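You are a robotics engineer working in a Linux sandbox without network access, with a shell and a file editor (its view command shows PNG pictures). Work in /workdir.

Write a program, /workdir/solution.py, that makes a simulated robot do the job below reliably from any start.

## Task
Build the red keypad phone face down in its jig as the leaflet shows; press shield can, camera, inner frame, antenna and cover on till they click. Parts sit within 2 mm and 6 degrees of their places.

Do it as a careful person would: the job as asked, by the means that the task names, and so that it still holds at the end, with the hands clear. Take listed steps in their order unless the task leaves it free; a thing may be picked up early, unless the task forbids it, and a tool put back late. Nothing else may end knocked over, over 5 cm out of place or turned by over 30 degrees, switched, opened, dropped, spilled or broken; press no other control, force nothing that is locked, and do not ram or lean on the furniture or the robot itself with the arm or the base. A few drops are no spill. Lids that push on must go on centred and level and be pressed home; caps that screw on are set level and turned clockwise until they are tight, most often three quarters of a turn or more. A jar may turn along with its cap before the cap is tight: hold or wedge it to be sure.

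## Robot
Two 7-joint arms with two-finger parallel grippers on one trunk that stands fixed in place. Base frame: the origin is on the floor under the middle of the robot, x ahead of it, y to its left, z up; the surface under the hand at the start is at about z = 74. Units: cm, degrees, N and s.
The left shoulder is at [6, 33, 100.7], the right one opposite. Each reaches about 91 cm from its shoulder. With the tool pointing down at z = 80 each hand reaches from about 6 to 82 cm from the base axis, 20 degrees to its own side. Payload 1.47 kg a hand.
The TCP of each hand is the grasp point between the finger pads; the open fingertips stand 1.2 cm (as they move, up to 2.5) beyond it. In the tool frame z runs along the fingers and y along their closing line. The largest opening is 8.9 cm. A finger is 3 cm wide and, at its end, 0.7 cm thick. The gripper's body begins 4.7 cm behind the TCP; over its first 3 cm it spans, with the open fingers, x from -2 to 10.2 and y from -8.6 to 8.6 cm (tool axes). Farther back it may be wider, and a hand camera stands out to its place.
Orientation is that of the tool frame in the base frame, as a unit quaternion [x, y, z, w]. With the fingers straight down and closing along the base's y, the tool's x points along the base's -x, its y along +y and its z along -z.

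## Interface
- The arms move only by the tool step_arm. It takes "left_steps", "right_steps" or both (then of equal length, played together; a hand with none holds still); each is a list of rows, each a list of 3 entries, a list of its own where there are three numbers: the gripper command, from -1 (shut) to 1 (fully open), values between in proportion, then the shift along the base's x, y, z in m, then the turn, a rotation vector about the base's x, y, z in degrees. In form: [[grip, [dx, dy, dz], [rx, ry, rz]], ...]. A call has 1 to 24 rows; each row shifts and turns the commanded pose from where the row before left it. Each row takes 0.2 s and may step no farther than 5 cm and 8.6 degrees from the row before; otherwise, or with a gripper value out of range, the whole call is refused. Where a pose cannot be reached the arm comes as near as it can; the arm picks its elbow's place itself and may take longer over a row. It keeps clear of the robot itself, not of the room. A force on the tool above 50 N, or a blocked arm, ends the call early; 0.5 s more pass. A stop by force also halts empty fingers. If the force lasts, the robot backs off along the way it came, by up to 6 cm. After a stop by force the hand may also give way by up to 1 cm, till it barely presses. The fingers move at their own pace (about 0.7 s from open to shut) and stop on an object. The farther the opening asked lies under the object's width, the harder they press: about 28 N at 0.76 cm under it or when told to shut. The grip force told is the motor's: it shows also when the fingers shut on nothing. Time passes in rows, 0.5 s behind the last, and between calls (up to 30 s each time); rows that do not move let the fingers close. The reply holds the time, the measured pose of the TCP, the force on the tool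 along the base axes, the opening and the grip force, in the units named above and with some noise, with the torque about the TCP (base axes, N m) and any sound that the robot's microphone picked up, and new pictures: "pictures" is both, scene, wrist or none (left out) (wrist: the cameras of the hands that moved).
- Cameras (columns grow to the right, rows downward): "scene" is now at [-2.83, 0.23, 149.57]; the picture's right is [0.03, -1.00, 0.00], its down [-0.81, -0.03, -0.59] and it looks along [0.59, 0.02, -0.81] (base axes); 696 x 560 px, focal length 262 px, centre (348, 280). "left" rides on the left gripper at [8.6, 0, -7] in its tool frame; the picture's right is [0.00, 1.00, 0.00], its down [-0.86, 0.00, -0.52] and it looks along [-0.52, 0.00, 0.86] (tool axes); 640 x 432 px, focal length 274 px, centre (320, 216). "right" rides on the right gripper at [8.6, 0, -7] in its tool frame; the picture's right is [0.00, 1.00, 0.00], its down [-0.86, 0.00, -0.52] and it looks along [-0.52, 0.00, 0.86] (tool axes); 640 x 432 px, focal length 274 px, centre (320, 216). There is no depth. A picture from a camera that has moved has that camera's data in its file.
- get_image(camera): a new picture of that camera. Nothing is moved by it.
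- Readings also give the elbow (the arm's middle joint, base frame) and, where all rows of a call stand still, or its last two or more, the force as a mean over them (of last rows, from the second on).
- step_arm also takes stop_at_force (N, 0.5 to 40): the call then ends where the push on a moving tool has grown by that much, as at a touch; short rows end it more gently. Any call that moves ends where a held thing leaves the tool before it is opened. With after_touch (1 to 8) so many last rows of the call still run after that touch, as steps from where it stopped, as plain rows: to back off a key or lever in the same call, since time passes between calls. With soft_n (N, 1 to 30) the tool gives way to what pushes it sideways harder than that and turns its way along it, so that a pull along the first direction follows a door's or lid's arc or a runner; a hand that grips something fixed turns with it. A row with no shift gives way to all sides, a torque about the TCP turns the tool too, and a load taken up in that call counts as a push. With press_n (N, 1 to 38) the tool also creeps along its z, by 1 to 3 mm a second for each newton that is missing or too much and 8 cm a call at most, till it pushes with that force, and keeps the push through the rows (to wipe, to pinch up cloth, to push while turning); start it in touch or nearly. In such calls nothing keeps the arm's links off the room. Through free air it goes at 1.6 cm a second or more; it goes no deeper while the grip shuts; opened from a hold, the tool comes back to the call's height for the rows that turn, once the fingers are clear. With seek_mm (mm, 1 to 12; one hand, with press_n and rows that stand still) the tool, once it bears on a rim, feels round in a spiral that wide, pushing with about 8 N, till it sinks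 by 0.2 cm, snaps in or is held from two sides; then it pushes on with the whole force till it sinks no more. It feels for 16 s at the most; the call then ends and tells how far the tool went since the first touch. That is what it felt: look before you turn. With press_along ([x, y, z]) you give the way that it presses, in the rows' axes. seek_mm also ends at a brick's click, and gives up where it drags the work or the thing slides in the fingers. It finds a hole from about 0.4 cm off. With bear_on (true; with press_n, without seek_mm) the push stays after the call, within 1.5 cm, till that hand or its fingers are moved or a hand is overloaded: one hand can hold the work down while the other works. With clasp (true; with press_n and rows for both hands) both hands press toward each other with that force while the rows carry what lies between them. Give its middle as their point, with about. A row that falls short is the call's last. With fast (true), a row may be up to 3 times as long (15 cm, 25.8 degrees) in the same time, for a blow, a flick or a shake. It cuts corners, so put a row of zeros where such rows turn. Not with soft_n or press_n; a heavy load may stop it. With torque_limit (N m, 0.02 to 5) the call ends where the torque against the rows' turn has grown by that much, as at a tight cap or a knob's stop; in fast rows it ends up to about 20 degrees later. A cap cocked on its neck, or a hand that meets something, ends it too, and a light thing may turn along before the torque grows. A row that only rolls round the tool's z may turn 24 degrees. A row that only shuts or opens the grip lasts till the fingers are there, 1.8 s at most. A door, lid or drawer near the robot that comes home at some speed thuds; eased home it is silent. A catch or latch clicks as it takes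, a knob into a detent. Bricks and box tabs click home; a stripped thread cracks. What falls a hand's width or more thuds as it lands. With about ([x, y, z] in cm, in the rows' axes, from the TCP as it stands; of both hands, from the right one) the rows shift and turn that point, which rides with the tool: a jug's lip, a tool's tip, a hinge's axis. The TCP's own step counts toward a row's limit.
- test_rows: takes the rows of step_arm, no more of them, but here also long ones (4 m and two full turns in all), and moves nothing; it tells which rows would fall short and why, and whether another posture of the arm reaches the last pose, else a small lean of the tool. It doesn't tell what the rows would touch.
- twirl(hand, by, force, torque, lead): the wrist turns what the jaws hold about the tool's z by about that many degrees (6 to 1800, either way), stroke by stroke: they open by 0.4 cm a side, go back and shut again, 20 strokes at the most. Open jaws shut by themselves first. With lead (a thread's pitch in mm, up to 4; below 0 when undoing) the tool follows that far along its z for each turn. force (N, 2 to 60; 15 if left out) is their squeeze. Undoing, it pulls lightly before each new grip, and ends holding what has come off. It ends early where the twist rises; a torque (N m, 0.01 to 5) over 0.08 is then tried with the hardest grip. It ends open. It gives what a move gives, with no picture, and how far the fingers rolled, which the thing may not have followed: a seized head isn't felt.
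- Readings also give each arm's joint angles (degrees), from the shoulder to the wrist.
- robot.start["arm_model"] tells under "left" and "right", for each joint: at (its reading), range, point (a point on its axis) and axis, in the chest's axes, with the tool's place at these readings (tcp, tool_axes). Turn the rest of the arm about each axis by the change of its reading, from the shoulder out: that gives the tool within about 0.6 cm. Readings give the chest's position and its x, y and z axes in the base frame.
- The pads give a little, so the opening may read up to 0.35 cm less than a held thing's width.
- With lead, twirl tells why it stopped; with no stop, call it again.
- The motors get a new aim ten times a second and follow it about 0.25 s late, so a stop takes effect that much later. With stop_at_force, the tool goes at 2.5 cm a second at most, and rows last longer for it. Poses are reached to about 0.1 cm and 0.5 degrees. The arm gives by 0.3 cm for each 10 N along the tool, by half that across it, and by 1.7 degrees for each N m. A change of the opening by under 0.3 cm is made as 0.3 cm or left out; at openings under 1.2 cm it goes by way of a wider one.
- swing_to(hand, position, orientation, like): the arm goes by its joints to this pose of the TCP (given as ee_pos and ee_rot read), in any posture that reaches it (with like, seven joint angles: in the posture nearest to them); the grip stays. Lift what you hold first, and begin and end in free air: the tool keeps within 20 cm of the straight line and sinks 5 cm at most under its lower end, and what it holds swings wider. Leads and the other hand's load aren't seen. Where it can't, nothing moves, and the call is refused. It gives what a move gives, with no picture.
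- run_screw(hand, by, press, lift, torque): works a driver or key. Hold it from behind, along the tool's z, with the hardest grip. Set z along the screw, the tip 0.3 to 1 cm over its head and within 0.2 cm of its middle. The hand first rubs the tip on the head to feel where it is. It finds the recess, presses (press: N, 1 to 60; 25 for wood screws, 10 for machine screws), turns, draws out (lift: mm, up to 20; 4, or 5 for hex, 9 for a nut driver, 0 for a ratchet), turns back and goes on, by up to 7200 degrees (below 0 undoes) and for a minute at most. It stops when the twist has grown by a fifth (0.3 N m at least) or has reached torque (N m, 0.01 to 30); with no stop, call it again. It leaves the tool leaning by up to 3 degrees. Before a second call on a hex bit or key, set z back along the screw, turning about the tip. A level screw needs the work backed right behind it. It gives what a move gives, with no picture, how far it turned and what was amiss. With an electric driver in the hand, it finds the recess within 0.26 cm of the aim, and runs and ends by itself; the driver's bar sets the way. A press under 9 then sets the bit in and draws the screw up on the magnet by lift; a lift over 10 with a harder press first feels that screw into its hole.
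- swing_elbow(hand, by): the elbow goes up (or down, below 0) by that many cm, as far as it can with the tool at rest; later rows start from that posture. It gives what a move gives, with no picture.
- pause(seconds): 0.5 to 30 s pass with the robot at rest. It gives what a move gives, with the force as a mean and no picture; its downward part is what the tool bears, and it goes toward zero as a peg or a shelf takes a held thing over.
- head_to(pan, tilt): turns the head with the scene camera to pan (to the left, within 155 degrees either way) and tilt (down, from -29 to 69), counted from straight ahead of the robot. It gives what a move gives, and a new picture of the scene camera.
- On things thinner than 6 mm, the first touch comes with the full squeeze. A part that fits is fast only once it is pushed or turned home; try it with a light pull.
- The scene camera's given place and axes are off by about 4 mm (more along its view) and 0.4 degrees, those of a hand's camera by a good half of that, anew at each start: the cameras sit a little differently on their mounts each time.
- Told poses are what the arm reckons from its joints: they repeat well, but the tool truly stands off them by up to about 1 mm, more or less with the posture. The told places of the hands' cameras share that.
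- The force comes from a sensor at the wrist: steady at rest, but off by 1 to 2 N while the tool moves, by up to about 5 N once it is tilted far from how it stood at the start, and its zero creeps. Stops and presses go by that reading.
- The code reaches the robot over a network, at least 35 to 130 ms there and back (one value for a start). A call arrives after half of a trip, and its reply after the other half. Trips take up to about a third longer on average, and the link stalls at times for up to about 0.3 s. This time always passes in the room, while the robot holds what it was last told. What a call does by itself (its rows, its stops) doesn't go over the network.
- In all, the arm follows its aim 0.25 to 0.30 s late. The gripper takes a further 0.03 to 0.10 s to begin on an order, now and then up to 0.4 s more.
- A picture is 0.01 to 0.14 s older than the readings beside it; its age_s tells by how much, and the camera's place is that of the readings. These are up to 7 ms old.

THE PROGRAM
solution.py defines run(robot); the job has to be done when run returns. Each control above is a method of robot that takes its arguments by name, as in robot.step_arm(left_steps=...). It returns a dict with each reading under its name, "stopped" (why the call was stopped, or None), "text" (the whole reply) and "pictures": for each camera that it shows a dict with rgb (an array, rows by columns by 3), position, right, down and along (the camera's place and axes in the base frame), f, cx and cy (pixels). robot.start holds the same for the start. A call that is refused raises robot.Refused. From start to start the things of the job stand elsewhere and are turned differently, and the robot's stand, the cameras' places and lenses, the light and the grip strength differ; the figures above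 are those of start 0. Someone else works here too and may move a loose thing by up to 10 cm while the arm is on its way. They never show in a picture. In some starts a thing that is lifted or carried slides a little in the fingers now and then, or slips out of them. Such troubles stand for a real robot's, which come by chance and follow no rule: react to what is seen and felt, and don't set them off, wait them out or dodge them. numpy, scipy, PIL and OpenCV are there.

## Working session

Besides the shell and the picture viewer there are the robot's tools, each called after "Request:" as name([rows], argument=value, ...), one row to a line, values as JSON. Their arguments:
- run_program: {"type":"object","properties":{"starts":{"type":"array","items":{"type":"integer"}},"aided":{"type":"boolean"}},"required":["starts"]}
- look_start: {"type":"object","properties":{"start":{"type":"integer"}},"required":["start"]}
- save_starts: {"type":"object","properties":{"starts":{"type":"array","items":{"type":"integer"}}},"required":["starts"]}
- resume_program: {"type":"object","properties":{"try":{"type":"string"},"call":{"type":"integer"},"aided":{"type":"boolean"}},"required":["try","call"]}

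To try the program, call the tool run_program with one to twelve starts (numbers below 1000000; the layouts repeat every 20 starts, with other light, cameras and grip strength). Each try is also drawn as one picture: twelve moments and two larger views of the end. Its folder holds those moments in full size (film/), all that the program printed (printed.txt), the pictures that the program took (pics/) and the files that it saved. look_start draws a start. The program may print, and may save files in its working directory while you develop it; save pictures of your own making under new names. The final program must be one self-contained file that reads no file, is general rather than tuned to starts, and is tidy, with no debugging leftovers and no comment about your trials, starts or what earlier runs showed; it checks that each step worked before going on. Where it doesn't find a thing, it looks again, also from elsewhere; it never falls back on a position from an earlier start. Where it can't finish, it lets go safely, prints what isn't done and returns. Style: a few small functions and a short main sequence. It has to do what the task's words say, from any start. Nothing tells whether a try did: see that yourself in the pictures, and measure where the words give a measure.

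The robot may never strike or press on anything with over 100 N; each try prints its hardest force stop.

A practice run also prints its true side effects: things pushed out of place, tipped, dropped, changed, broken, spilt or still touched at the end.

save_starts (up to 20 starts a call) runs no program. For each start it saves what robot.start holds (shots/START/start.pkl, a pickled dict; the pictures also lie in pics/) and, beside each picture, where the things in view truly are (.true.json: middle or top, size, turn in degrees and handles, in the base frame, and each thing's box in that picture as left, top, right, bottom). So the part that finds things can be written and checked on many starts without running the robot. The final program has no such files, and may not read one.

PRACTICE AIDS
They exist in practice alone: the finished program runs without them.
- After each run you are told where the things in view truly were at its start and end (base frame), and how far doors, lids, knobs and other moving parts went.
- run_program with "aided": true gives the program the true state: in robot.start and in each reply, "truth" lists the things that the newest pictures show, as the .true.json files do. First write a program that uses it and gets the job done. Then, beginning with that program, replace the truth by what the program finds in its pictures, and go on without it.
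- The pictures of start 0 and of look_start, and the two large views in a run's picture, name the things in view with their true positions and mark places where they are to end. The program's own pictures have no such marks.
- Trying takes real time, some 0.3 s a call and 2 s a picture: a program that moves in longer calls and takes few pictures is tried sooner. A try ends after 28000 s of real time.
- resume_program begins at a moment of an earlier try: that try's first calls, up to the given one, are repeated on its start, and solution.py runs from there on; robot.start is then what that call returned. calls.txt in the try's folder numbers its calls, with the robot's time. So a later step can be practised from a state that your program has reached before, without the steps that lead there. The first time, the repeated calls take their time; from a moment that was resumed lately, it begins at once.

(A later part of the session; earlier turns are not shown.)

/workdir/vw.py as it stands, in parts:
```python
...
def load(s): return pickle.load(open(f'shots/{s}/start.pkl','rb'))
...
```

View /workdir/v/a.png

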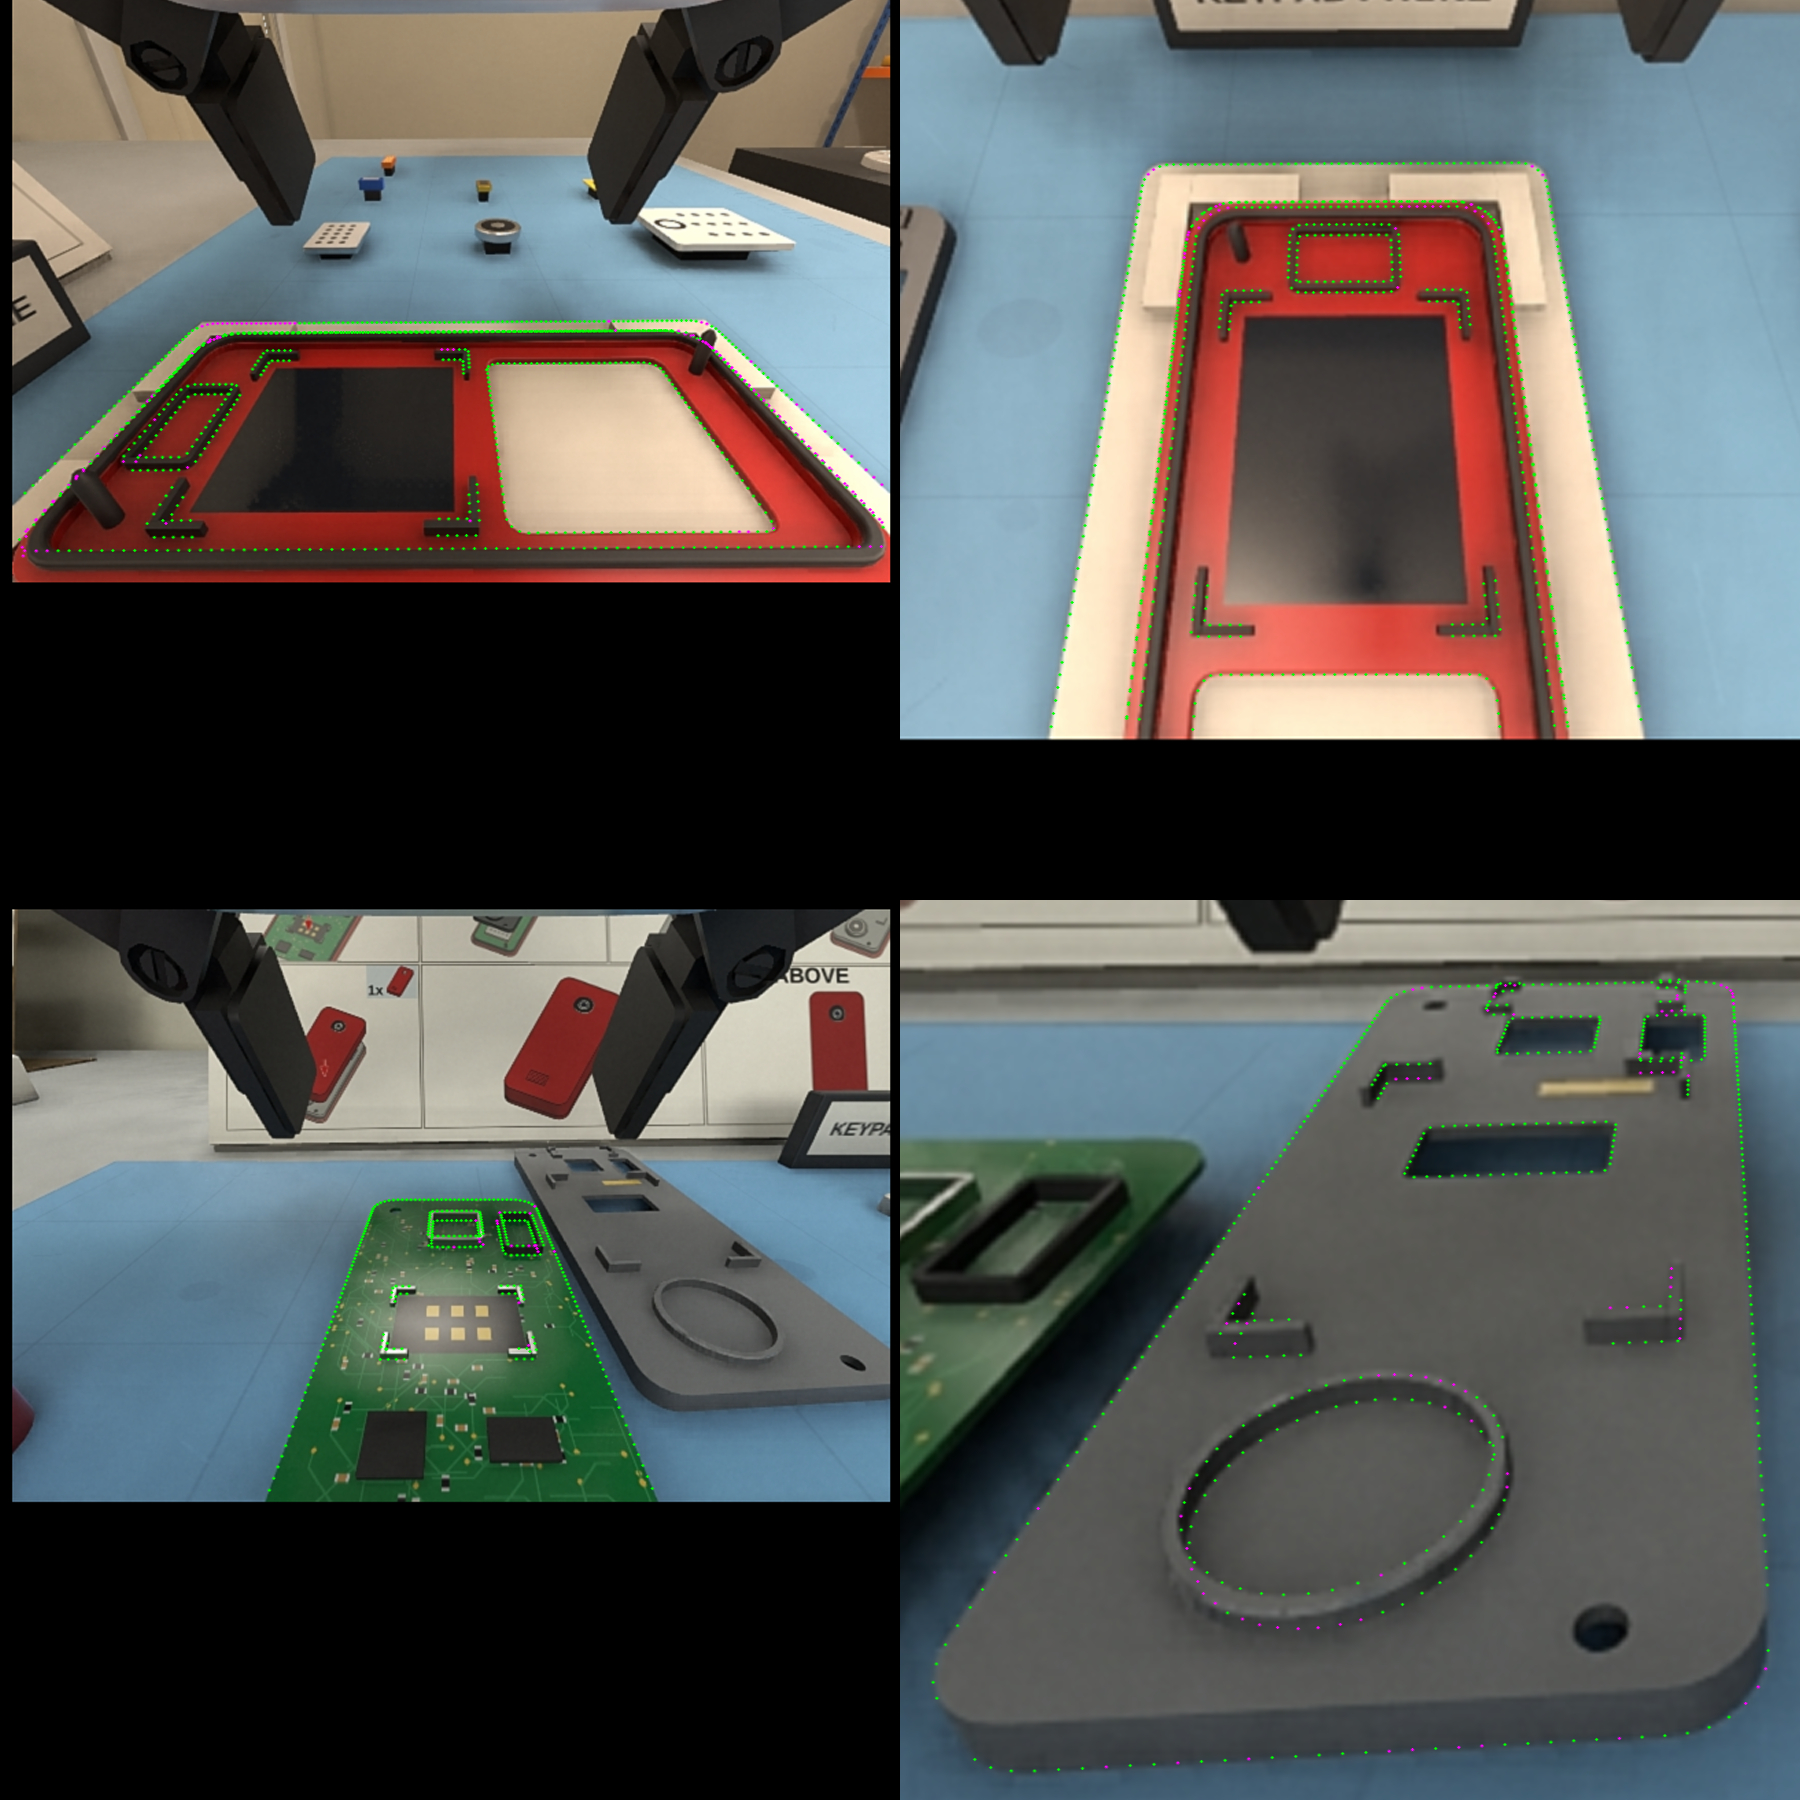

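```bash
cd /workdir; python -c "
import json
for f in ('left','right'):
  for t in json.load(open('shots/2/pics/000_%s.true.json'%f)): print(t)
" | cut -c1-260; sed -n 20,200p runs/005_start3/solution.py; cut -c1-200 runs/005_start3/printed.txt | head -120
```

```text
time_s
things
time_s
things
            k=dict(kw)
            if pics and len(rows)<=24: k['pictures']=pics
            rep=s.r.step_arm(**{s.side+'_steps':rows[:24]},**k); rows=rows[24:]
            if rep['stopped']: print('stopped',rep['stopped']); break
        s.take(rep); return rep
    def cam_to(s,c,R,**k):
        return s.go(np.array(c)-R.apply([8.6,0,-7]),R,**k)
np.set_printoptions(precision=3,suppress=True,linewidth=200)
def run(robot):
    L=Arm(robot,'left'); A=Arm(robot,'right')
    L.go([35,40,108],ori())
    tgt=np.array([48,2,82.])
    rep=A.go(tgt,ori(),hold=2,g=0)
    log=[]
    cmd=np.zeros(3)
    def st(d,tag,n=1,**k):
        nonlocal cmd
        rep=robot.step_arm(right_steps=[[0,list(np.array(d)/100/n),[0,0,0]]]*n,**k); A.take(rep); cmd=cmd+d
        e=A.p-tgt-cmd
        print(tag,cmd,A.p-tgt,'err',e,np.degrees((A.R*ori().inv()).as_rotvec()),rep['right_joint angles'])
    for i in range(20): st([0.02,0,0],'x+')
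    for i in range(20): st([-0.02,0,0],'x-')
    for i in range(12): st([0,0,-0.05],'z-')
    for i in range(12): st([0,0,0.05],'z+')
    for i in range(4):
        st([0,0,-1.],'Z-'); st([0,0,1.],'Z+')
    for i in range(4):
        st([0,0,-1.],'Z-slow',10); st([0,0,1.],'Z+slow',10)
    for i in range(3):
        st([0,0,-1.],'Z-saf',5,stop_at_force=5); st([0,0,1.],'Z+saf',5,stop_at_force=5)
    for i in range(3):
        st([0,0,-1.],'Z-soft',5,soft_n=5); st([0,0,1.],'Z+soft',5,soft_n=5)
    for i in range(3):
        A.take(robot.pause(seconds=2)); print('pause',A.p-tgt)
x+ [0.02 0.   0.  ] [-0.06 -0.01 -0.04] err [-0.08 -0.01 -0.04] [0.115 0.115 0.115] [77.9, 32.6, -42.8, 108.2, 28.6, 50.3, -159.4]
x+ [0.04 0.   0.  ] [ 0.03  0.01 -0.04] err [-0.01  0.01 -0.04] [0.115 0.115 0.115] [77.7, 32.8, -42.7, 108.0, 28.7, 50.4, -159.4]
x+ [0.06 0.   0.  ] [ 0.03  0.01 -0.04] err [-0.03  0.01 -0.04] [0.115 0.115 0.115] [77.7, 32.8, -42.7, 108.0, 28.7, 50.4, -159.4]
x+ [0.08 0.   0.  ] [ 0.03  0.01 -0.03] err [-0.05  0.01 -0.03] [0.115 0.115 0.115] [77.7, 32.8, -42.7, 108.0, 28.7, 50.4, -159.4]
x+ [0.1 0.  0. ] [ 0.03  0.01 -0.03] err [-0.07  0.01 -0.03] [0.115 0.115 0.115] [77.7, 32.8, -42.7, 108.0, 28.7, 50.4, -159.4]
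x+ [0.12 0.   0.  ] [ 0.03  0.01 -0.03] err [-0.09  0.01 -0.03] [0.115 0.115 0.115] [77.7, 32.8, -42.7, 108.0, 28.7, 50.4, -159.4]
x+ [0.14 0.   0.  ] [ 0.13  0.02 -0.05] err [-0.01  0.02 -0.05] [0.115 0.115 0.115] [77.5, 32.9, -42.7, 107.8, 28.7, 50.5, -159.4]
x+ [0.16 0.   0.  ] [ 0.13  0.03 -0.05] err [-0.03  0.03 -0.05] [0.115 0.115 0.115] [77.6, 32.9, -42.7, 107.8, 28.7, 50.5, -159.4]
x+ [0.18 0.   0.  ] [ 0.14  0.03 -0.04] err [-0.04  0.03 -0.04] [0.115 0.115 0.115] [77.6, 32.9, -42.7, 107.8, 28.7, 50.5, -159.4]
x+ [0.2 0.  0. ] [ 0.14  0.03 -0.04] err [-0.06  0.03 -0.04] [0.115 0.115 0.115] [77.6, 32.9, -42.7, 107.8, 28.7, 50.5, -159.4]
x+ [0.22 0.   0.  ] [ 0.13  0.03 -0.04] err [-0.09  0.03 -0.04] [0.115 0.115 0.115] [77.6, 32.9, -42.7, 107.8, 28.7, 50.5, -159.4]
x+ [0.24 0.   0.  ] [ 0.23  0.01 -0.05] err [-0.01  0.01 -0.05] [0.115 0.115 0.115] [77.4, 33.1, -42.6, 107.5, 28.7, 50.6, -159.5]
x+ [0.26 0.   0.  ] [ 0.23  0.03 -0.05] err [-0.03  0.03 -0.05] [0.115 0.115 0.115] [77.4, 33.1, -42.6, 107.5, 28.7, 50.6, -159.5]
x+ [0.28 0.   0.  ] [ 0.23  0.03 -0.04] err [-0.05  0.03 -0.04] [0.115 0.115 0.115] [77.4, 33.1, -42.6, 107.5, 28.7, 50.6, -159.5]
x+ [0.3 0.  0. ] [ 0.23  0.03 -0.04] err [-0.07  0.03 -0.04] [0.115 0.115 0.115] [77.4, 33.1, -42.6, 107.5, 28.7, 50.6, -159.5]
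x+ [0.32 0.   0.  ] [ 0.23  0.03 -0.04] err [-0.09  0.03 -0.04] [0.115 0.115 0.115] [77.4, 33.1, -42.6, 107.5, 28.7, 50.6, -159.5]
x+ [0.34 0.   0.  ] [ 0.36 -0.04 -0.03] err [ 0.02 -0.04 -0.03] [0.115 0.115 0.115] [77.2, 33.1, -42.5, 107.4, 28.7, 50.6, -159.6]
x+ [0.36 0.   0.  ] [ 0.35 -0.02 -0.04] err [-0.01 -0.02 -0.04] [0.115 0.115 0.115] [77.2, 33.1, -42.6, 107.4, 28.7, 50.6, -159.6]
x+ [0.38 0.   0.  ] [ 0.35 -0.02 -0.04] err [-0.03 -0.02 -0.04] [0.115 0.115 0.115] [77.2, 33.1, -42.6, 107.4, 28.7, 50.6, -159.6]
x+ [0.4 0.  0. ] [ 0.35 -0.02 -0.04] err [-0.05 -0.02 -0.04] [0.115 0.115 0.115] [77.2, 33.1, -42.6, 107.4, 28.7, 50.6, -159.6]
x- [0.38 0.   0.  ] [ 0.35 -0.02 -0.03] err [-0.03 -0.02 -0.03] [0.115 0.115 0.115] [77.2, 33.1, -42.6, 107.4, 28.7, 50.6, -159.6]
x- [0.36 0.   0.  ] [ 0.35 -0.02 -0.04] err [-0.01 -0.02 -0.04] [0.115 0.115 0.115] [77.2, 33.1, -42.6, 107.4, 28.7, 50.6, -159.6]
x- [0.34 0.   0.  ] [ 0.35 -0.02 -0.03] err [ 0.01 -0.02 -0.03] [0.115 0.115 0.115] [77.2, 33.1, -42.6, 107.4, 28.7, 50.6, -159.6]
x- [0.32 0.   0.  ] [ 0.35 -0.02 -0.04] err [ 0.03 -0.02 -0.04] [0.115 0.115 0.115] [77.2, 33.1, -42.6, 107.4, 28.7, 50.6, -159.6]
x- [0.3 0.  0. ] [ 0.22  0.05 -0.03] err [-0.08  0.05 -0.03] [0.115 0.115 0.115] [77.4, 33.0, -42.5, 107.5, 28.7, 50.5, -159.5]
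x- [0.28 0.   0.  ] [ 0.24  0.04 -0.03] err [-0.04  0.04 -0.03] [0.115 0.115 0.115] [77.3, 33.0, -42.5, 107.5, 28.7, 50.6, -159.5]
x- [0.26 0.   0.  ] [ 0.23  0.04 -0.04] err [-0.03  0.04 -0.04] [0.115 0.115 0.115] [77.3, 33.0, -42.5, 107.5, 28.7, 50.6, -159.5]
x- [0.24 0.   0.  ] [ 0.23  0.04 -0.04] err [-0.01  0.04 -0.04] [0.115 0.115 0.115] [77.3, 33.0, -42.5, 107.5, 28.7, 50.6, -159.5]
x- [0.22 0.   0.  ] [ 0.23  0.04 -0.03] err [ 0.01  0.04 -0.03] [0.115 0.115 0.115] [77.3, 33.0, -42.5, 107.5, 28.7, 50.6, -159.5]
x- [0.2 0.  0. ] [ 0.13  0.04 -0.03] err [-0.07  0.04 -0.03] [0.115 0.    0.115] [77.5, 32.9, -42.6, 107.8, 28.6, 50.4, -159.4]
x- [0.18 0.   0.  ] [ 0.14  0.03 -0.03] err [-0.04  0.03 -0.03] [0.115 0.115 0.115] [77.5, 32.9, -42.6, 107.8, 28.6, 50.5, -159.4]
x- [0.16 0.   0.  ] [ 0.14  0.03 -0.04] err [-0.02  0.03 -0.04] [0.115 0.115 0.115] [77.5, 32.9, -42.6, 107.8, 28.6, 50.5, -159.4]
x- [0.14 0.   0.  ] [ 0.14  0.03 -0.03] err [ 0.    0.03 -0.03] [0.115 0.115 0.115] [77.5, 32.9, -42.6, 107.8, 28.6, 50.5, -159.4]
x- [0.12 0.   0.  ] [ 0.14  0.03 -0.03] err [ 0.02  0.03 -0.03] [0.115 0.115 0.115] [77.5, 32.9, -42.6, 107.8, 28.6, 50.5, -159.4]
x- [0.1 0.  0. ] [ 0.03 -0.01 -0.05] err [-0.07 -0.01 -0.05] [0.115 0.115 0.115] [77.6, 32.7, -42.6, 108.0, 28.5, 50.3, -159.3]
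x- [0.08 0.   0.  ] [ 0.03 -0.02 -0.05] err [-0.05 -0.02 -0.05] [0.115 0.115 0.115] [77.6, 32.7, -42.6, 108.0, 28.5, 50.3, -159.3]
x- [0.06 0.   0.  ] [ 0.03 -0.02 -0.05] err [-0.03 -0.02 -0.05] [0.115 0.115 0.115] [77.6, 32.7, -42.6, 108.0, 28.5, 50.3, -159.3]
x- [0.04 0.   0.  ] [ 0.03 -0.02 -0.05] err [-0.01 -0.02 -0.05] [0.115 0.115 0.115] [77.6, 32.7, -42.6, 108.0, 28.5, 50.3, -159.3]
x- [0.02 0.   0.  ] [ 0.03 -0.02 -0.05] err [ 0.01 -0.02 -0.05] [0.115 0.115 0.115] [77.6, 32.7, -42.6, 108.0, 28.5, 50.3, -159.3]
x- [-0.  0.  0.] [-0.07 -0.03 -0.04] err [-0.07 -0.03 -0.04] [0.115 0.115 0.115] [77.8, 32.6, -42.6, 108.2, 28.5, 50.2, -159.3]
z- [-0.    0.   -0.05] [-0.07 -0.03 -0.03] err [-0.07 -0.03  0.02] [0.115 0.115 0.115] [77.7, 32.6, -42.6, 108.2, 28.5, 50.2, -159.3]
z- [-0.   0.  -0.1] [-0.06 -0.03 -0.14] err [-0.06 -0.03 -0.04] [0.115 0.115 0.115] [77.7, 32.7, -42.5, 108.3, 28.6, 50.1, -159.3]
z- [-0.    0.   -0.15] [-0.06 -0.03 -0.13] err [-0.06 -0.03  0.02] [0.115 0.115 0.115] [77.7, 32.7, -42.5, 108.3, 28.6, 50.1, -159.3]
z- [-0.   0.  -0.2] [-0.08  0.   -0.24] err [-0.08  0.   -0.04] [0.115 0.115 0.115] [77.6, 32.8, -42.4, 108.3, 28.6, 50.0, -159.3]
z- [-0.    0.   -0.25] [-0.08  0.01 -0.23] err [-0.08  0.01  0.02] [0.115 0.115 0.115] [77.6, 32.7, -42.4, 108.3, 28.6, 50.0, -159.3]
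z- [-0.   0.  -0.3] [-0.07  0.   -0.36] err [-0.07  0.   -0.06] [0.115 0.115 0.115] [77.5, 32.8, -42.3, 108.3, 28.7, 49.9, -159.4]
z- [-0.    0.   -0.35] [-0.07  0.   -0.35] err [-0.07  0.    0.  ] [0.115 0.115 0.115] [77.5, 32.8, -42.3, 108.3, 28.7, 49.9, -159.4]
z- [-0.   0.  -0.4] [-0.07 -0.03 -0.44] err [-0.07 -0.03 -0.04] [0.115 0.115 0.115] [77.5, 32.9, -42.2, 108.3, 28.8, 49.8, -159.4]
z- [-0.    0.   -0.45] [-0.07 -0.02 -0.43] err [-0.07 -0.02  0.02] [0.115 0.115 0.115] [77.5, 32.9, -42.2, 108.3, 28.8, 49.8, -159.4]
z- [-0.   0.  -0.5] [-0.07  0.   -0.53] err [-0.07  0.   -0.03] [0.115 0.115 0.115] [77.4, 33.0, -42.1, 108.3, 28.9, 49.7, -159.5]
z- [-0.    0.   -0.55] [-0.06  0.01 -0.52] err [-0.06  0.01  0.03] [0.115 0.115 0.115] [77.4, 33.0, -42.1, 108.3, 28.8, 49.7, -159.5]
z- [-0.   0.  -0.6] [-0.05 -0.03 -0.64] err [-0.05 -0.03 -0.04] [0.115 0.115 0.115] [77.3, 33.1, -42.0, 108.4, 28.9, 49.6, -159.5]
z+ [-0.    0.   -0.55] [-0.05 -0.02 -0.64] err [-0.05 -0.02 -0.09] [0.115 0.115 0.115] [77.3, 33.1, -42.0, 108.4, 28.9, 49.6, -159.5]
z+ [-0.   0.  -0.5] [-0.05 -0.01 -0.52] err [-0.05 -0.01 -0.02] [0.115 0.115 0.115] [77.4, 33.0, -42.1, 108.3, 28.8, 49.7, -159.5]
z+ [-0.    0.   -0.45] [-0.06 -0.01 -0.52] err [-0.06 -0.01 -0.07] [0.115 0.115 0.115] [77.4, 33.0, -42.1, 108.3, 28.8, 49.7, -159.5]
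z+ [-0.   0.  -0.4] [-0.05  0.   -0.43] err [-0.05  0.   -0.03] [0.115 0.115 0.115] [77.4, 32.9, -42.2, 108.3, 28.7, 49.8, -159.4]
z+ [-0.    0.   -0.35] [-0.06  0.   -0.43] err [-0.06  0.   -0.08] [0.115 0.115 0.115] [77.4, 32.9, -42.2, 108.3, 28.7, 49.8, -159.4]
z+ [-0.   0.  -0.3] [-0.06 -0.03 -0.32] err [-0.06 -0.03 -0.02] [0.115 0.115 0.115] [77.4, 32.8, -42.2, 108.3, 28.6, 49.9, -159.3]
z+ [-0.    0.   -0.25] [-0.06 -0.03 -0.32] err [-0.06 -0.03 -0.07] [0.115 0.115 0.115] [77.4, 32.8, -42.2, 108.3, 28.6, 49.9, -159.3]
z+ [-0.   0.  -0.2] [-0.04 -0.01 -0.21] err [-0.04 -0.01 -0.01] [0.115 0.115 0.115] [77.5, 32.7, -42.3, 108.3, 28.5, 50.0, -159.2]
z+ [-0.    0.   -0.15] [-0.04 -0.01 -0.21] err [-0.04 -0.01 -0.06] [0.115 0.115 0.115] [77.5, 32.7, -42.3, 108.3, 28.5, 50.0, -159.2]
z+ [-0.   0.  -0.1] [-0.04 -0.02 -0.11] err [-0.04 -0.02 -0.01] [0.115 0.115 0.115] [77.5, 32.6, -42.3, 108.2, 28.4, 50.1, -159.2]
z+ [-0.    0.   -0.05] [-0.04 -0.02 -0.11] err [-0.04 -0.02 -0.06] [0.115 0.115 0.115] [77.5, 32.6, -42.3, 108.2, 28.4, 50.1, -159.2]
z+ [-0.  0. -0.] [-0.04  0.01 -0.03] err [-0.04  0.01 -0.03] [0.115 0.115 0.115] [77.5, 32.4, -42.4, 108.2, 28.3, 50.2, -159.1]
Z- [-0.  0. -1.] [-0.01  0.02 -1.03] err [-0.01  0.02 -0.03] [0.115 0.115 0.   ] [76.7, 33.5, -41.3, 108.3, 29.0, 49.1, -159.5]
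Z+ [-0.  0.  0.] [-0.04  0.02 -0.04] err [-0.04  0.02 -0.04] [0.115 0.    0.115] [77.2, 32.3, -41.9, 108.3, 27.9, 50.0, -158.9]
Z- [-0.  0. -1.] [ 0.    0.02 -1.02] err [ 0.    0.02 -0.02] [0.115 0.115 0.   ] [77.7, 33.9, -42.5, 108.2, 29.9, 49.5, -160.1]
Z+ [-0.  0.  0.] [-0.07 -0.07 -0.04] err [-0.07 -0.07 -0.04] [0.115 0.    0.115] [78.1, 32.7, -43.0, 108.3, 28.8, 50.2, -159.5]
Z- [-0.  0. -1.] [-0.04 -0.04 -1.02] err [-0.04 -0.04 -0.02] [0.115 0.115 0.   ] [77.3, 33.6, -42.1, 108.4, 29.5, 49.3, -159.9]
Z+ [-0.  0.  0.] [-0.07 -0.06 -0.07] err [-0.07 -0.06 -0.07] [0.115 0.    0.115] [77.7, 32.5, -42.6, 108.3, 28.5, 50.1, -159.3]
Z- [-0.  0. -1.] [-0.07 -0.04 -1.05] err [-0.07 -0.04 -0.05] [0.115 0.115 0.   ] [77.0, 33.5, -41.6, 108.4, 29.2, 49.1, -159.7]
Z+ [-0.  0.  0.] [-0.07  0.01 -0.04] err [-0.07  0.01 -0.04] [0.229 0.    0.115] [77.4, 32.4, -42.2, 108.3, 28.1, 50.1, -159.1]
Z-slow [-0.  0. -1.] [-0.02  0.   -1.08] err [-0.02  0.   -0.08] [0.115 0.115 0.115] [76.6, 33.4, -41.1, 108.4, 28.9, 49.0, -159.5]
Z+slow [-0.  0.  0.] [-0.06 -0.01  0.  ] err [-0.06 -0.01  0.  ] [0.115 0.    0.115] [78.3, 32.8, -43.2, 108.1, 29.0, 50.4, -159.6]
Z-slow [-0.  0. -1.] [-0.04 -0.01 -1.07] err [-0.04 -0.01 -0.07] [0.115 0.115 0.115] [77.5, 33.8, -42.2, 108.3, 29.7, 49.3, -160.0]
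Z+slow [-0.  0.  0.] [-0.04 -0.01  0.  ] err [-0.04 -0.01  0.  ] [0.115 0.    0.115] [77.9, 32.6, -42.8, 108.2, 28.6, 50.3, -159.3]
Z-slow [-0.  0. -1.] [-0.05 -0.02 -1.02] err [-0.05 -0.02 -0.02] [0.115 0.115 0.115] [77.2, 33.6, -41.8, 108.4, 29.3, 49.2, -159.7]
Z+slow [-0.  0.  0.] [-0.02 -0.03 -0.07] err [-0.02 -0.03 -0.07] [0.115 0.    0.115] [77.5, 32.5, -42.3, 108.3, 28.3, 50.1, -159.1]
Z-slow [-0.  0. -1.] [-0.04  0.   -1.08] err [-0.04  0.   -0.08] [0.115 0.115 0.115] [76.7, 33.5, -41.3, 108.4, 29.0, 49.0, -159.6]
Z+slow [-0.  0.  0.] [-0.03  0.01 -0.06] err [-0.03  0.01 -0.06] [0.115 0.    0.115] [77.1, 32.3, -41.9, 108.2, 27.9, 50.0, -158.9]
Z-saf [-0.  0. -1.] [ 0.02 -0.02 -1.08] err [ 0.02 -0.02 -0.08] [0.115 0.115 0.115] [77.4, 33.9, -42.2, 108.3, 29.8, 49.3, -160.1]
Z+saf [-0.  0.  0.] [ 0.02 -0.02 -0.06] err [ 0.02 -0.02 -0.06] [0.115 0.    0.115] [77.8, 32.7, -42.8, 108.1, 28.7, 50.3, -159.4]
Z-saf [-0.  0. -1.] [-0.1   0.01 -1.04] err [-0.1   0.01 -0.04] [0.115 0.115 0.115] [77.2, 33.6, -41.8, 108.5, 29.4, 49.1, -159.8]
Z+saf [-0.  0.  0.] [ 0.01  0.   -0.05] err [ 0.01  0.   -0.05] [0.115 0.    0.115] [77.4, 32.6, -42.3, 108.1, 28.3, 50.2, -159.2]
Z-saf [-0.  0. -1.] [-0.03  0.03 -1.04] err [-0.03  0.03 -0.04] [0.115 0.115 0.115] [76.8, 33.4, -41.4, 108.4, 29.0, 49.1, -159.5]
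Z+saf [-0.  0.  0.] [-0.04  0.03 -0.01] err [-0.04  0.03 -0.01] [0.115 0.    0.115] [77.1, 32.3, -41.9, 108.2, 27.9, 50.1, -158.9]
Z-soft [-0.  0. -1.] [-0.03  0.03 -1.  ] err [-0.03  0.03  0.  ] [0.115 0.115 0.115] [76.4, 33.3, -41.0, 108.4, 28.6, 49.0, -159.3]
Z+soft [-0.  0.  0.] [-0.01  0.02 -0.06] err [-0.01  0.02 -0.06] [0.115 0.    0.115] [76.7, 32.2, -41.4, 108.2, 27.6, 49.9, -158.7]
Z-soft [-0.  0. -1.] [ 0.    0.02 -1.08] err [ 0.    0.02 -0.08] [0.115 0.115 0.115] [76.0, 33.2, -40.5, 108.4, 28.3, 48.8, -159.1]
Z+soft [-0.  0.  0.] [-0.03 -0.02 -0.02] err [-0.03 -0.02 -0.02] [0.115 0.    0.115] [76.4, 31.9, -41.0, 108.3, 27.2, 49.8, -158.5]
Z-soft [-0.  0. -1.] [-0.05  0.   -1.08] err [-0.05  0.   -0.08] [0.115 0.115 0.115] [75.7, 33.0, -40.0, 108.5, 28.0, 48.7, -158.9]
Z+soft [-0.  0.  0.] [-0.07 -0.04 -0.04] err [-0.07 -0.04 -0.04] [0.115 0.    0.115] [76.1, 31.7, -40.6, 108.4, 26.9, 49.6, -158.3]
pause [-0.06 -0.05 -0.04]
pause [-0.06 -0.05 -0.04]
pause [-0.06 -0.04 -0.04]
```

```bash
cd /workdir; python -c "
import json
for f in ('left','right'):
  for t in json.load(open('shots/2/pics/000_%s.true.json'%f))['things']: print(t)
" | cut -c1-260; cat runs/006_start2/printed.txt | tail -40 | cut -c1-300; python -c "
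import pickle
d=pickle.load(open('shots/2/start.pkl','rb')); print(d['arm_model']['right']); print(list(d))"
```

```text
{'name': 'gold earpiece', 'centre': [47.0, -24.5, 75.5], 'size': [1.6, 0.9, 0.4], 'yaw': -90.0, 'tilt': 0, 'foot_top_z': [75.3, 75.7], 'box': [21, 152, 36, 159]}
{'name': 'small screen', 'centre': [36.0, 12.5, 75.5], 'size': [3.8, 4.6, 0.3], 'yaw': -90.0, 'tilt': 0, 'foot_top_z': [75.3, 75.6], 'box': [252, 51, 285, 92]}
{'name': 'white keymat', 'centre': [38.0, -16.5, 75.5], 'size': [4.5, 4.6, 0.5], 'yaw': -90.0, 'tilt': 0, 'foot_top_z': [75.3, 75.8], 'box': [24, 70, 76, 108]}
{'name': 'green main board', 'centre': [49.5, 12.5, 75.5], 'size': [5.0, 12.0, 0.4], 'yaw': -90.0, 'tilt': 0, 'foot_top_z': [75.3, 75.7], 'box': [258, 131, 296, 205]}
{'name': 'blue vibration motor', 'centre': [54.0, -24.5, 75.6], 'size': [0.7, 1.5, 0.7], 'yaw': -90.0, 'tilt': 0, 'foot_top_z': [75.3, 75.9], 'box': [46, 193, 57, 202]}
{'name': 'yellow sim card', 'centre': [39.5, -25.0, 75.3], 'size': [2.5, 1.5, 0.1], 'yaw': -90.0, 'tilt': 0, 'foot_top_z': [75.3, 75.4], 'box': [0, 95, 8, 107]}
{'name': 'round loudspeaker', 'centre': [47.0, -16.5, 75.5], 'size': [2.0, 2.0, 0.4], 'yaw': -90.0, 'tilt': 0, 'foot_top_z': [75.3, 75.7], 'box': [74, 149, 90, 162]}
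{'name': 'white battery pack', 'centre': [36.0, 4.0, 75.5], 'size': [3.6, 5.2, 0.5], 'yaw': -90.0, 'tilt': 0, 'foot_top_z': [75.3, 75.8], 'box': [184, 48, 221, 95]}
{'name': 'shield can', 'centre': [54.0, -16.5, 75.2], 'size': [3.0, 2.2, 0.3], 'yaw': -90.0, 'tilt': 0, 'foot_top_z': [75.1, 75.4], 'box': [90, 190, 115, 203]}
{'name': 'square camera', 'centre': [33.7, -8.9, 75.0], 'size': [1.2, 1.2, 0.9], 'yaw': -37.0, 'tilt': 0, 'foot_top_z': [74.6, 75.5], 'box': [91, 44, 106, 59]}
{'name': 'grey inner frame', 'centre': [49.5, 4.0, 75.0], 'size': [5.1, 12.1, 0.8], 'yaw': -90.0, 'tilt': 0, 'foot_top_z': [74.6, 75.4], 'box': [199, 130, 246, 204]}
{'name': 'orange antenna', 'centre': [54.0, -32.0, 75.5], 'size': [2.6, 0.8, 0.5], 'yaw': -90.0, 'tilt': 0, 'foot_top_z': [75.3, 75.8], 'box': [0, 195, 17, 200]}
{'name': 'red battery cover', 'centre': [46.4, 26.0, 75.4], 'size': [5.6, 12.6, 1.5], 'yaw': 180.0, 'tilt': 0, 'foot_top_z': [74.6, 76.1], 'box': [325, 131, 413, 171]}
{'name': 'red face shell', 'centre': [49.0, -6.0, 75.9], 'size': [5.6, 12.6, 1.4], 'yaw': -90.0, 'tilt': 0, 'foot_top_z': [75.2, 76.6], 'box': [125, 125, 185, 204]}
{'name': 'blue job board', 'centre': [45.0, -6.0, 75.9], 'size': [68.0, 32.0, 3.8], 'yaw': -90.0, 'tilt': 0, 'foot_top_z': [74.0, 77.8], 'box': [0, 5, 396, 238]}
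{'name': 'keypad phone leaflet', 'centre': [73.6, 4.4, 87.3], 'size': [42.0, 19.3, 26.5], 'yaw': -88.0, 'tilt': 0, 'foot_top_z': [74.0, 100.5], 'box': [80, 239, 368, 428]}
{'name': 'gold earpiece', 'centre': [47.0, -24.5, 75.5], 'size': [1.6, 0.9, 0.4], 'yaw': -90.0, 'tilt': 0, 'foot_top_z': [75.3, 75.7], 'box': [316, 162, 329, 169]}
{'name': 'small screen', 'centre': [36.0, 12.5, 75.5], 'size': [3.8, 4.6, 0.3], 'yaw': -90.0, 'tilt': 0, 'foot_top_z': [75.3, 75.6], 'box': [630, 74, 640, 92]}
{'name': 'white keymat', 'centre': [38.0, -16.5, 75.5], 'size': [4.5, 4.6, 0.5], 'yaw': -90.0, 'tilt': 0, 'foot_top_z': [75.3, 75.8], 'box': [372, 66, 418, 112]}
{'name': 'green main board', 'centre': [49.5, 12.5, 75.5], 'size': [5.0, 12.0, 0.4], 'yaw': -90.0, 'tilt': 0, 'foot_top_z': [75.3, 75.7], 'box': [558, 137, 639, 220]}
{'name': 'blue vibration motor', 'centre': [54.0, -24.5, 75.6], 'size': [0.7, 1.5, 0.7], 'yaw': -90.0, 'tilt': 0, 'foot_top_z': [75.3, 75.9], 'box': [320, 207, 325, 218]}
{'name': 'yellow sim card', 'centre': [39.5, -25.0, 75.3], 'size': [2.5, 1.5, 0.1], 'yaw': -90.0, 'tilt': 0, 'foot_top_z': [75.3, 75.4], 'box': [307, 97, 329, 111]}
{'name': 'round loudspeaker', 'centre': [47.0, -16.5, 75.5], 'size': [2.0, 2.0, 0.4], 'yaw': -90.0, 'tilt': 0, 'foot_top_z': [75.3, 75.7], 'box': [376, 158, 392, 173]}
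{'name': 'white battery pack', 'centre': [36.0, 4.0, 75.5], 'size': [3.6, 5.2, 0.5], 'yaw': -90.0, 'tilt': 0, 'foot_top_z': [75.3, 75.8], 'box': [556, 41, 615, 95]}
{'name': 'shield can', 'centre': [54.0, -16.5, 75.2], 'size': [3.0, 2.2, 0.3], 'yaw': -90.0, 'tilt': 0, 'foot_top_z': [75.1, 75.4], 'box': [367, 204, 389, 218]}
{'name': 'square camera', 'centre': [33.7, -8.9, 75.0], 'size': [1.2, 1.2, 0.9], 'yaw': -37.0, 'tilt': 0, 'foot_top_z': [74.6, 75.5], 'box': [460, 35, 478, 53]}
{'name': 'grey inner frame', 'centre': [49.5, 4.0, 75.0], 'size': [5.1, 12.1, 0.8], 'yaw': -90.0, 'tilt': 0, 'foot_top_z': [74.6, 75.4], 'box': [497, 136, 570, 219]}
{'name': 'orange antenna', 'centre': [54.0, -32.0, 75.5], 'size': [2.6, 0.8, 0.5], 'yaw': -90.0, 'tilt': 0, 'foot_top_z': [75.3, 75.8], 'box': [260, 209, 279, 216]}
{'name': 'red battery cover', 'centre': [46.4, 26.0, 75.4], 'size': [5.6, 12.6, 1.5], 'yaw': 180.0, 'tilt': 0, 'foot_top_z': [74.6, 76.1]}
{'name': 'red face shell', 'centre': [49.0, -6.0, 75.9], 'size': [5.6, 12.6, 1.4], 'yaw': -90.0, 'tilt': 0, 'foot_top_z': [75.2, 76.6], 'box': [431, 131, 496, 220]}
{'name': 'blue job board', 'centre': [45.0, -6.0, 75.9], 'size': [68.0, 32.0, 3.8], 'yaw': -90.0, 'tilt': 0, 'foot_top_z': [74.0, 77.8], 'box': [168, 0, 640, 258]}
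{'name': 'keypad phone leaflet', 'centre': [73.6, 4.4, 87.3], 'size': [42.0, 19.3, 26.5], 'yaw': -88.0, 'tilt': 0, 'foot_top_z': [74.0, 100.5], 'box': [362, 256, 640, 432]}
short cover -90 30 [6.51  5.928 2.97 ]
short boardA -90 30 [ 7.33  19.078  3.03 ]
short boardB -90 30 [ 3.33  18.798  3.02 ]
short boardC -90 30 [-0.45  18.468  3.02 ]
short frameC -90 30 [-0.3   25.918  3.03 ]
short frameB -90 30 [ 3.58  24.798  2.93 ]
short frameA -90 30 [ 7.23  23.458  3.02 ]
short battery -90 30 [13.79  19.228  2.69 ]
short screen -90 30 [13.44  10.438  2.9  ]
short cover -90 0 [ 3.08 -0.24  3.01]
{'at': [89.09, -45.92, -56.51, 125.3, -36.92, 85.53, -133.98], 'range': [[-175.0, 175.0], [-116.0, 118.0], [-175.0, 175.0], [-3.0, 181.0], [-175.0, 175.0], [-95.0, 178.0], [-175.0, 175.0]], 'point': [[6.0, -33.0, 0.0], [6.0, -33.0, 0.0], [5.67, -54.04, 20.38], [10.08, -52.1, 22.46], [37.47, -30.41, 25.95], [37.47, -30.41, 25.95], [42.74, -24.94, 16.25]], 'axis': [[0.0, 0.0, 1.0], [-0.9999, 0.0158, 0.0], [-0.0113, -0.7182, 0.6957], [-0.5425, 0.5889, 0.5991], [0.6921, 0.7175, -0.0785], [-0.7197, 0.6943, 0.0003], [-0.0006, -0.0002, -1.0]], 'slides': [False, False, False, False, False, False, False], 'tcp': [42.73, -24.94, 1.27], 'tool_axes': [[-1.0, -0.0002, 0.0006], [-0.0002, 1.0, -0.0002], [-0.0006, -0.0002, -1.0]]}
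['stopped', 'text', 'clock', 'left_ee_pos', 'left_ee_rot', 'left_force', 'left_wrist_torque', 'left_finger_gap', 'left_finger_force', 'left_joint angles', 'left_elbow', 'right_ee_pos', 'right_ee_rot', 'right_force', 'right_wrist_torque', 'right_finger_gap', 'right_finger_force', 'right_joint angles', 'right_elbow', 'chest position', 'chest axes', 'head pan, tilt', 'pictures', 'arm_model']
```

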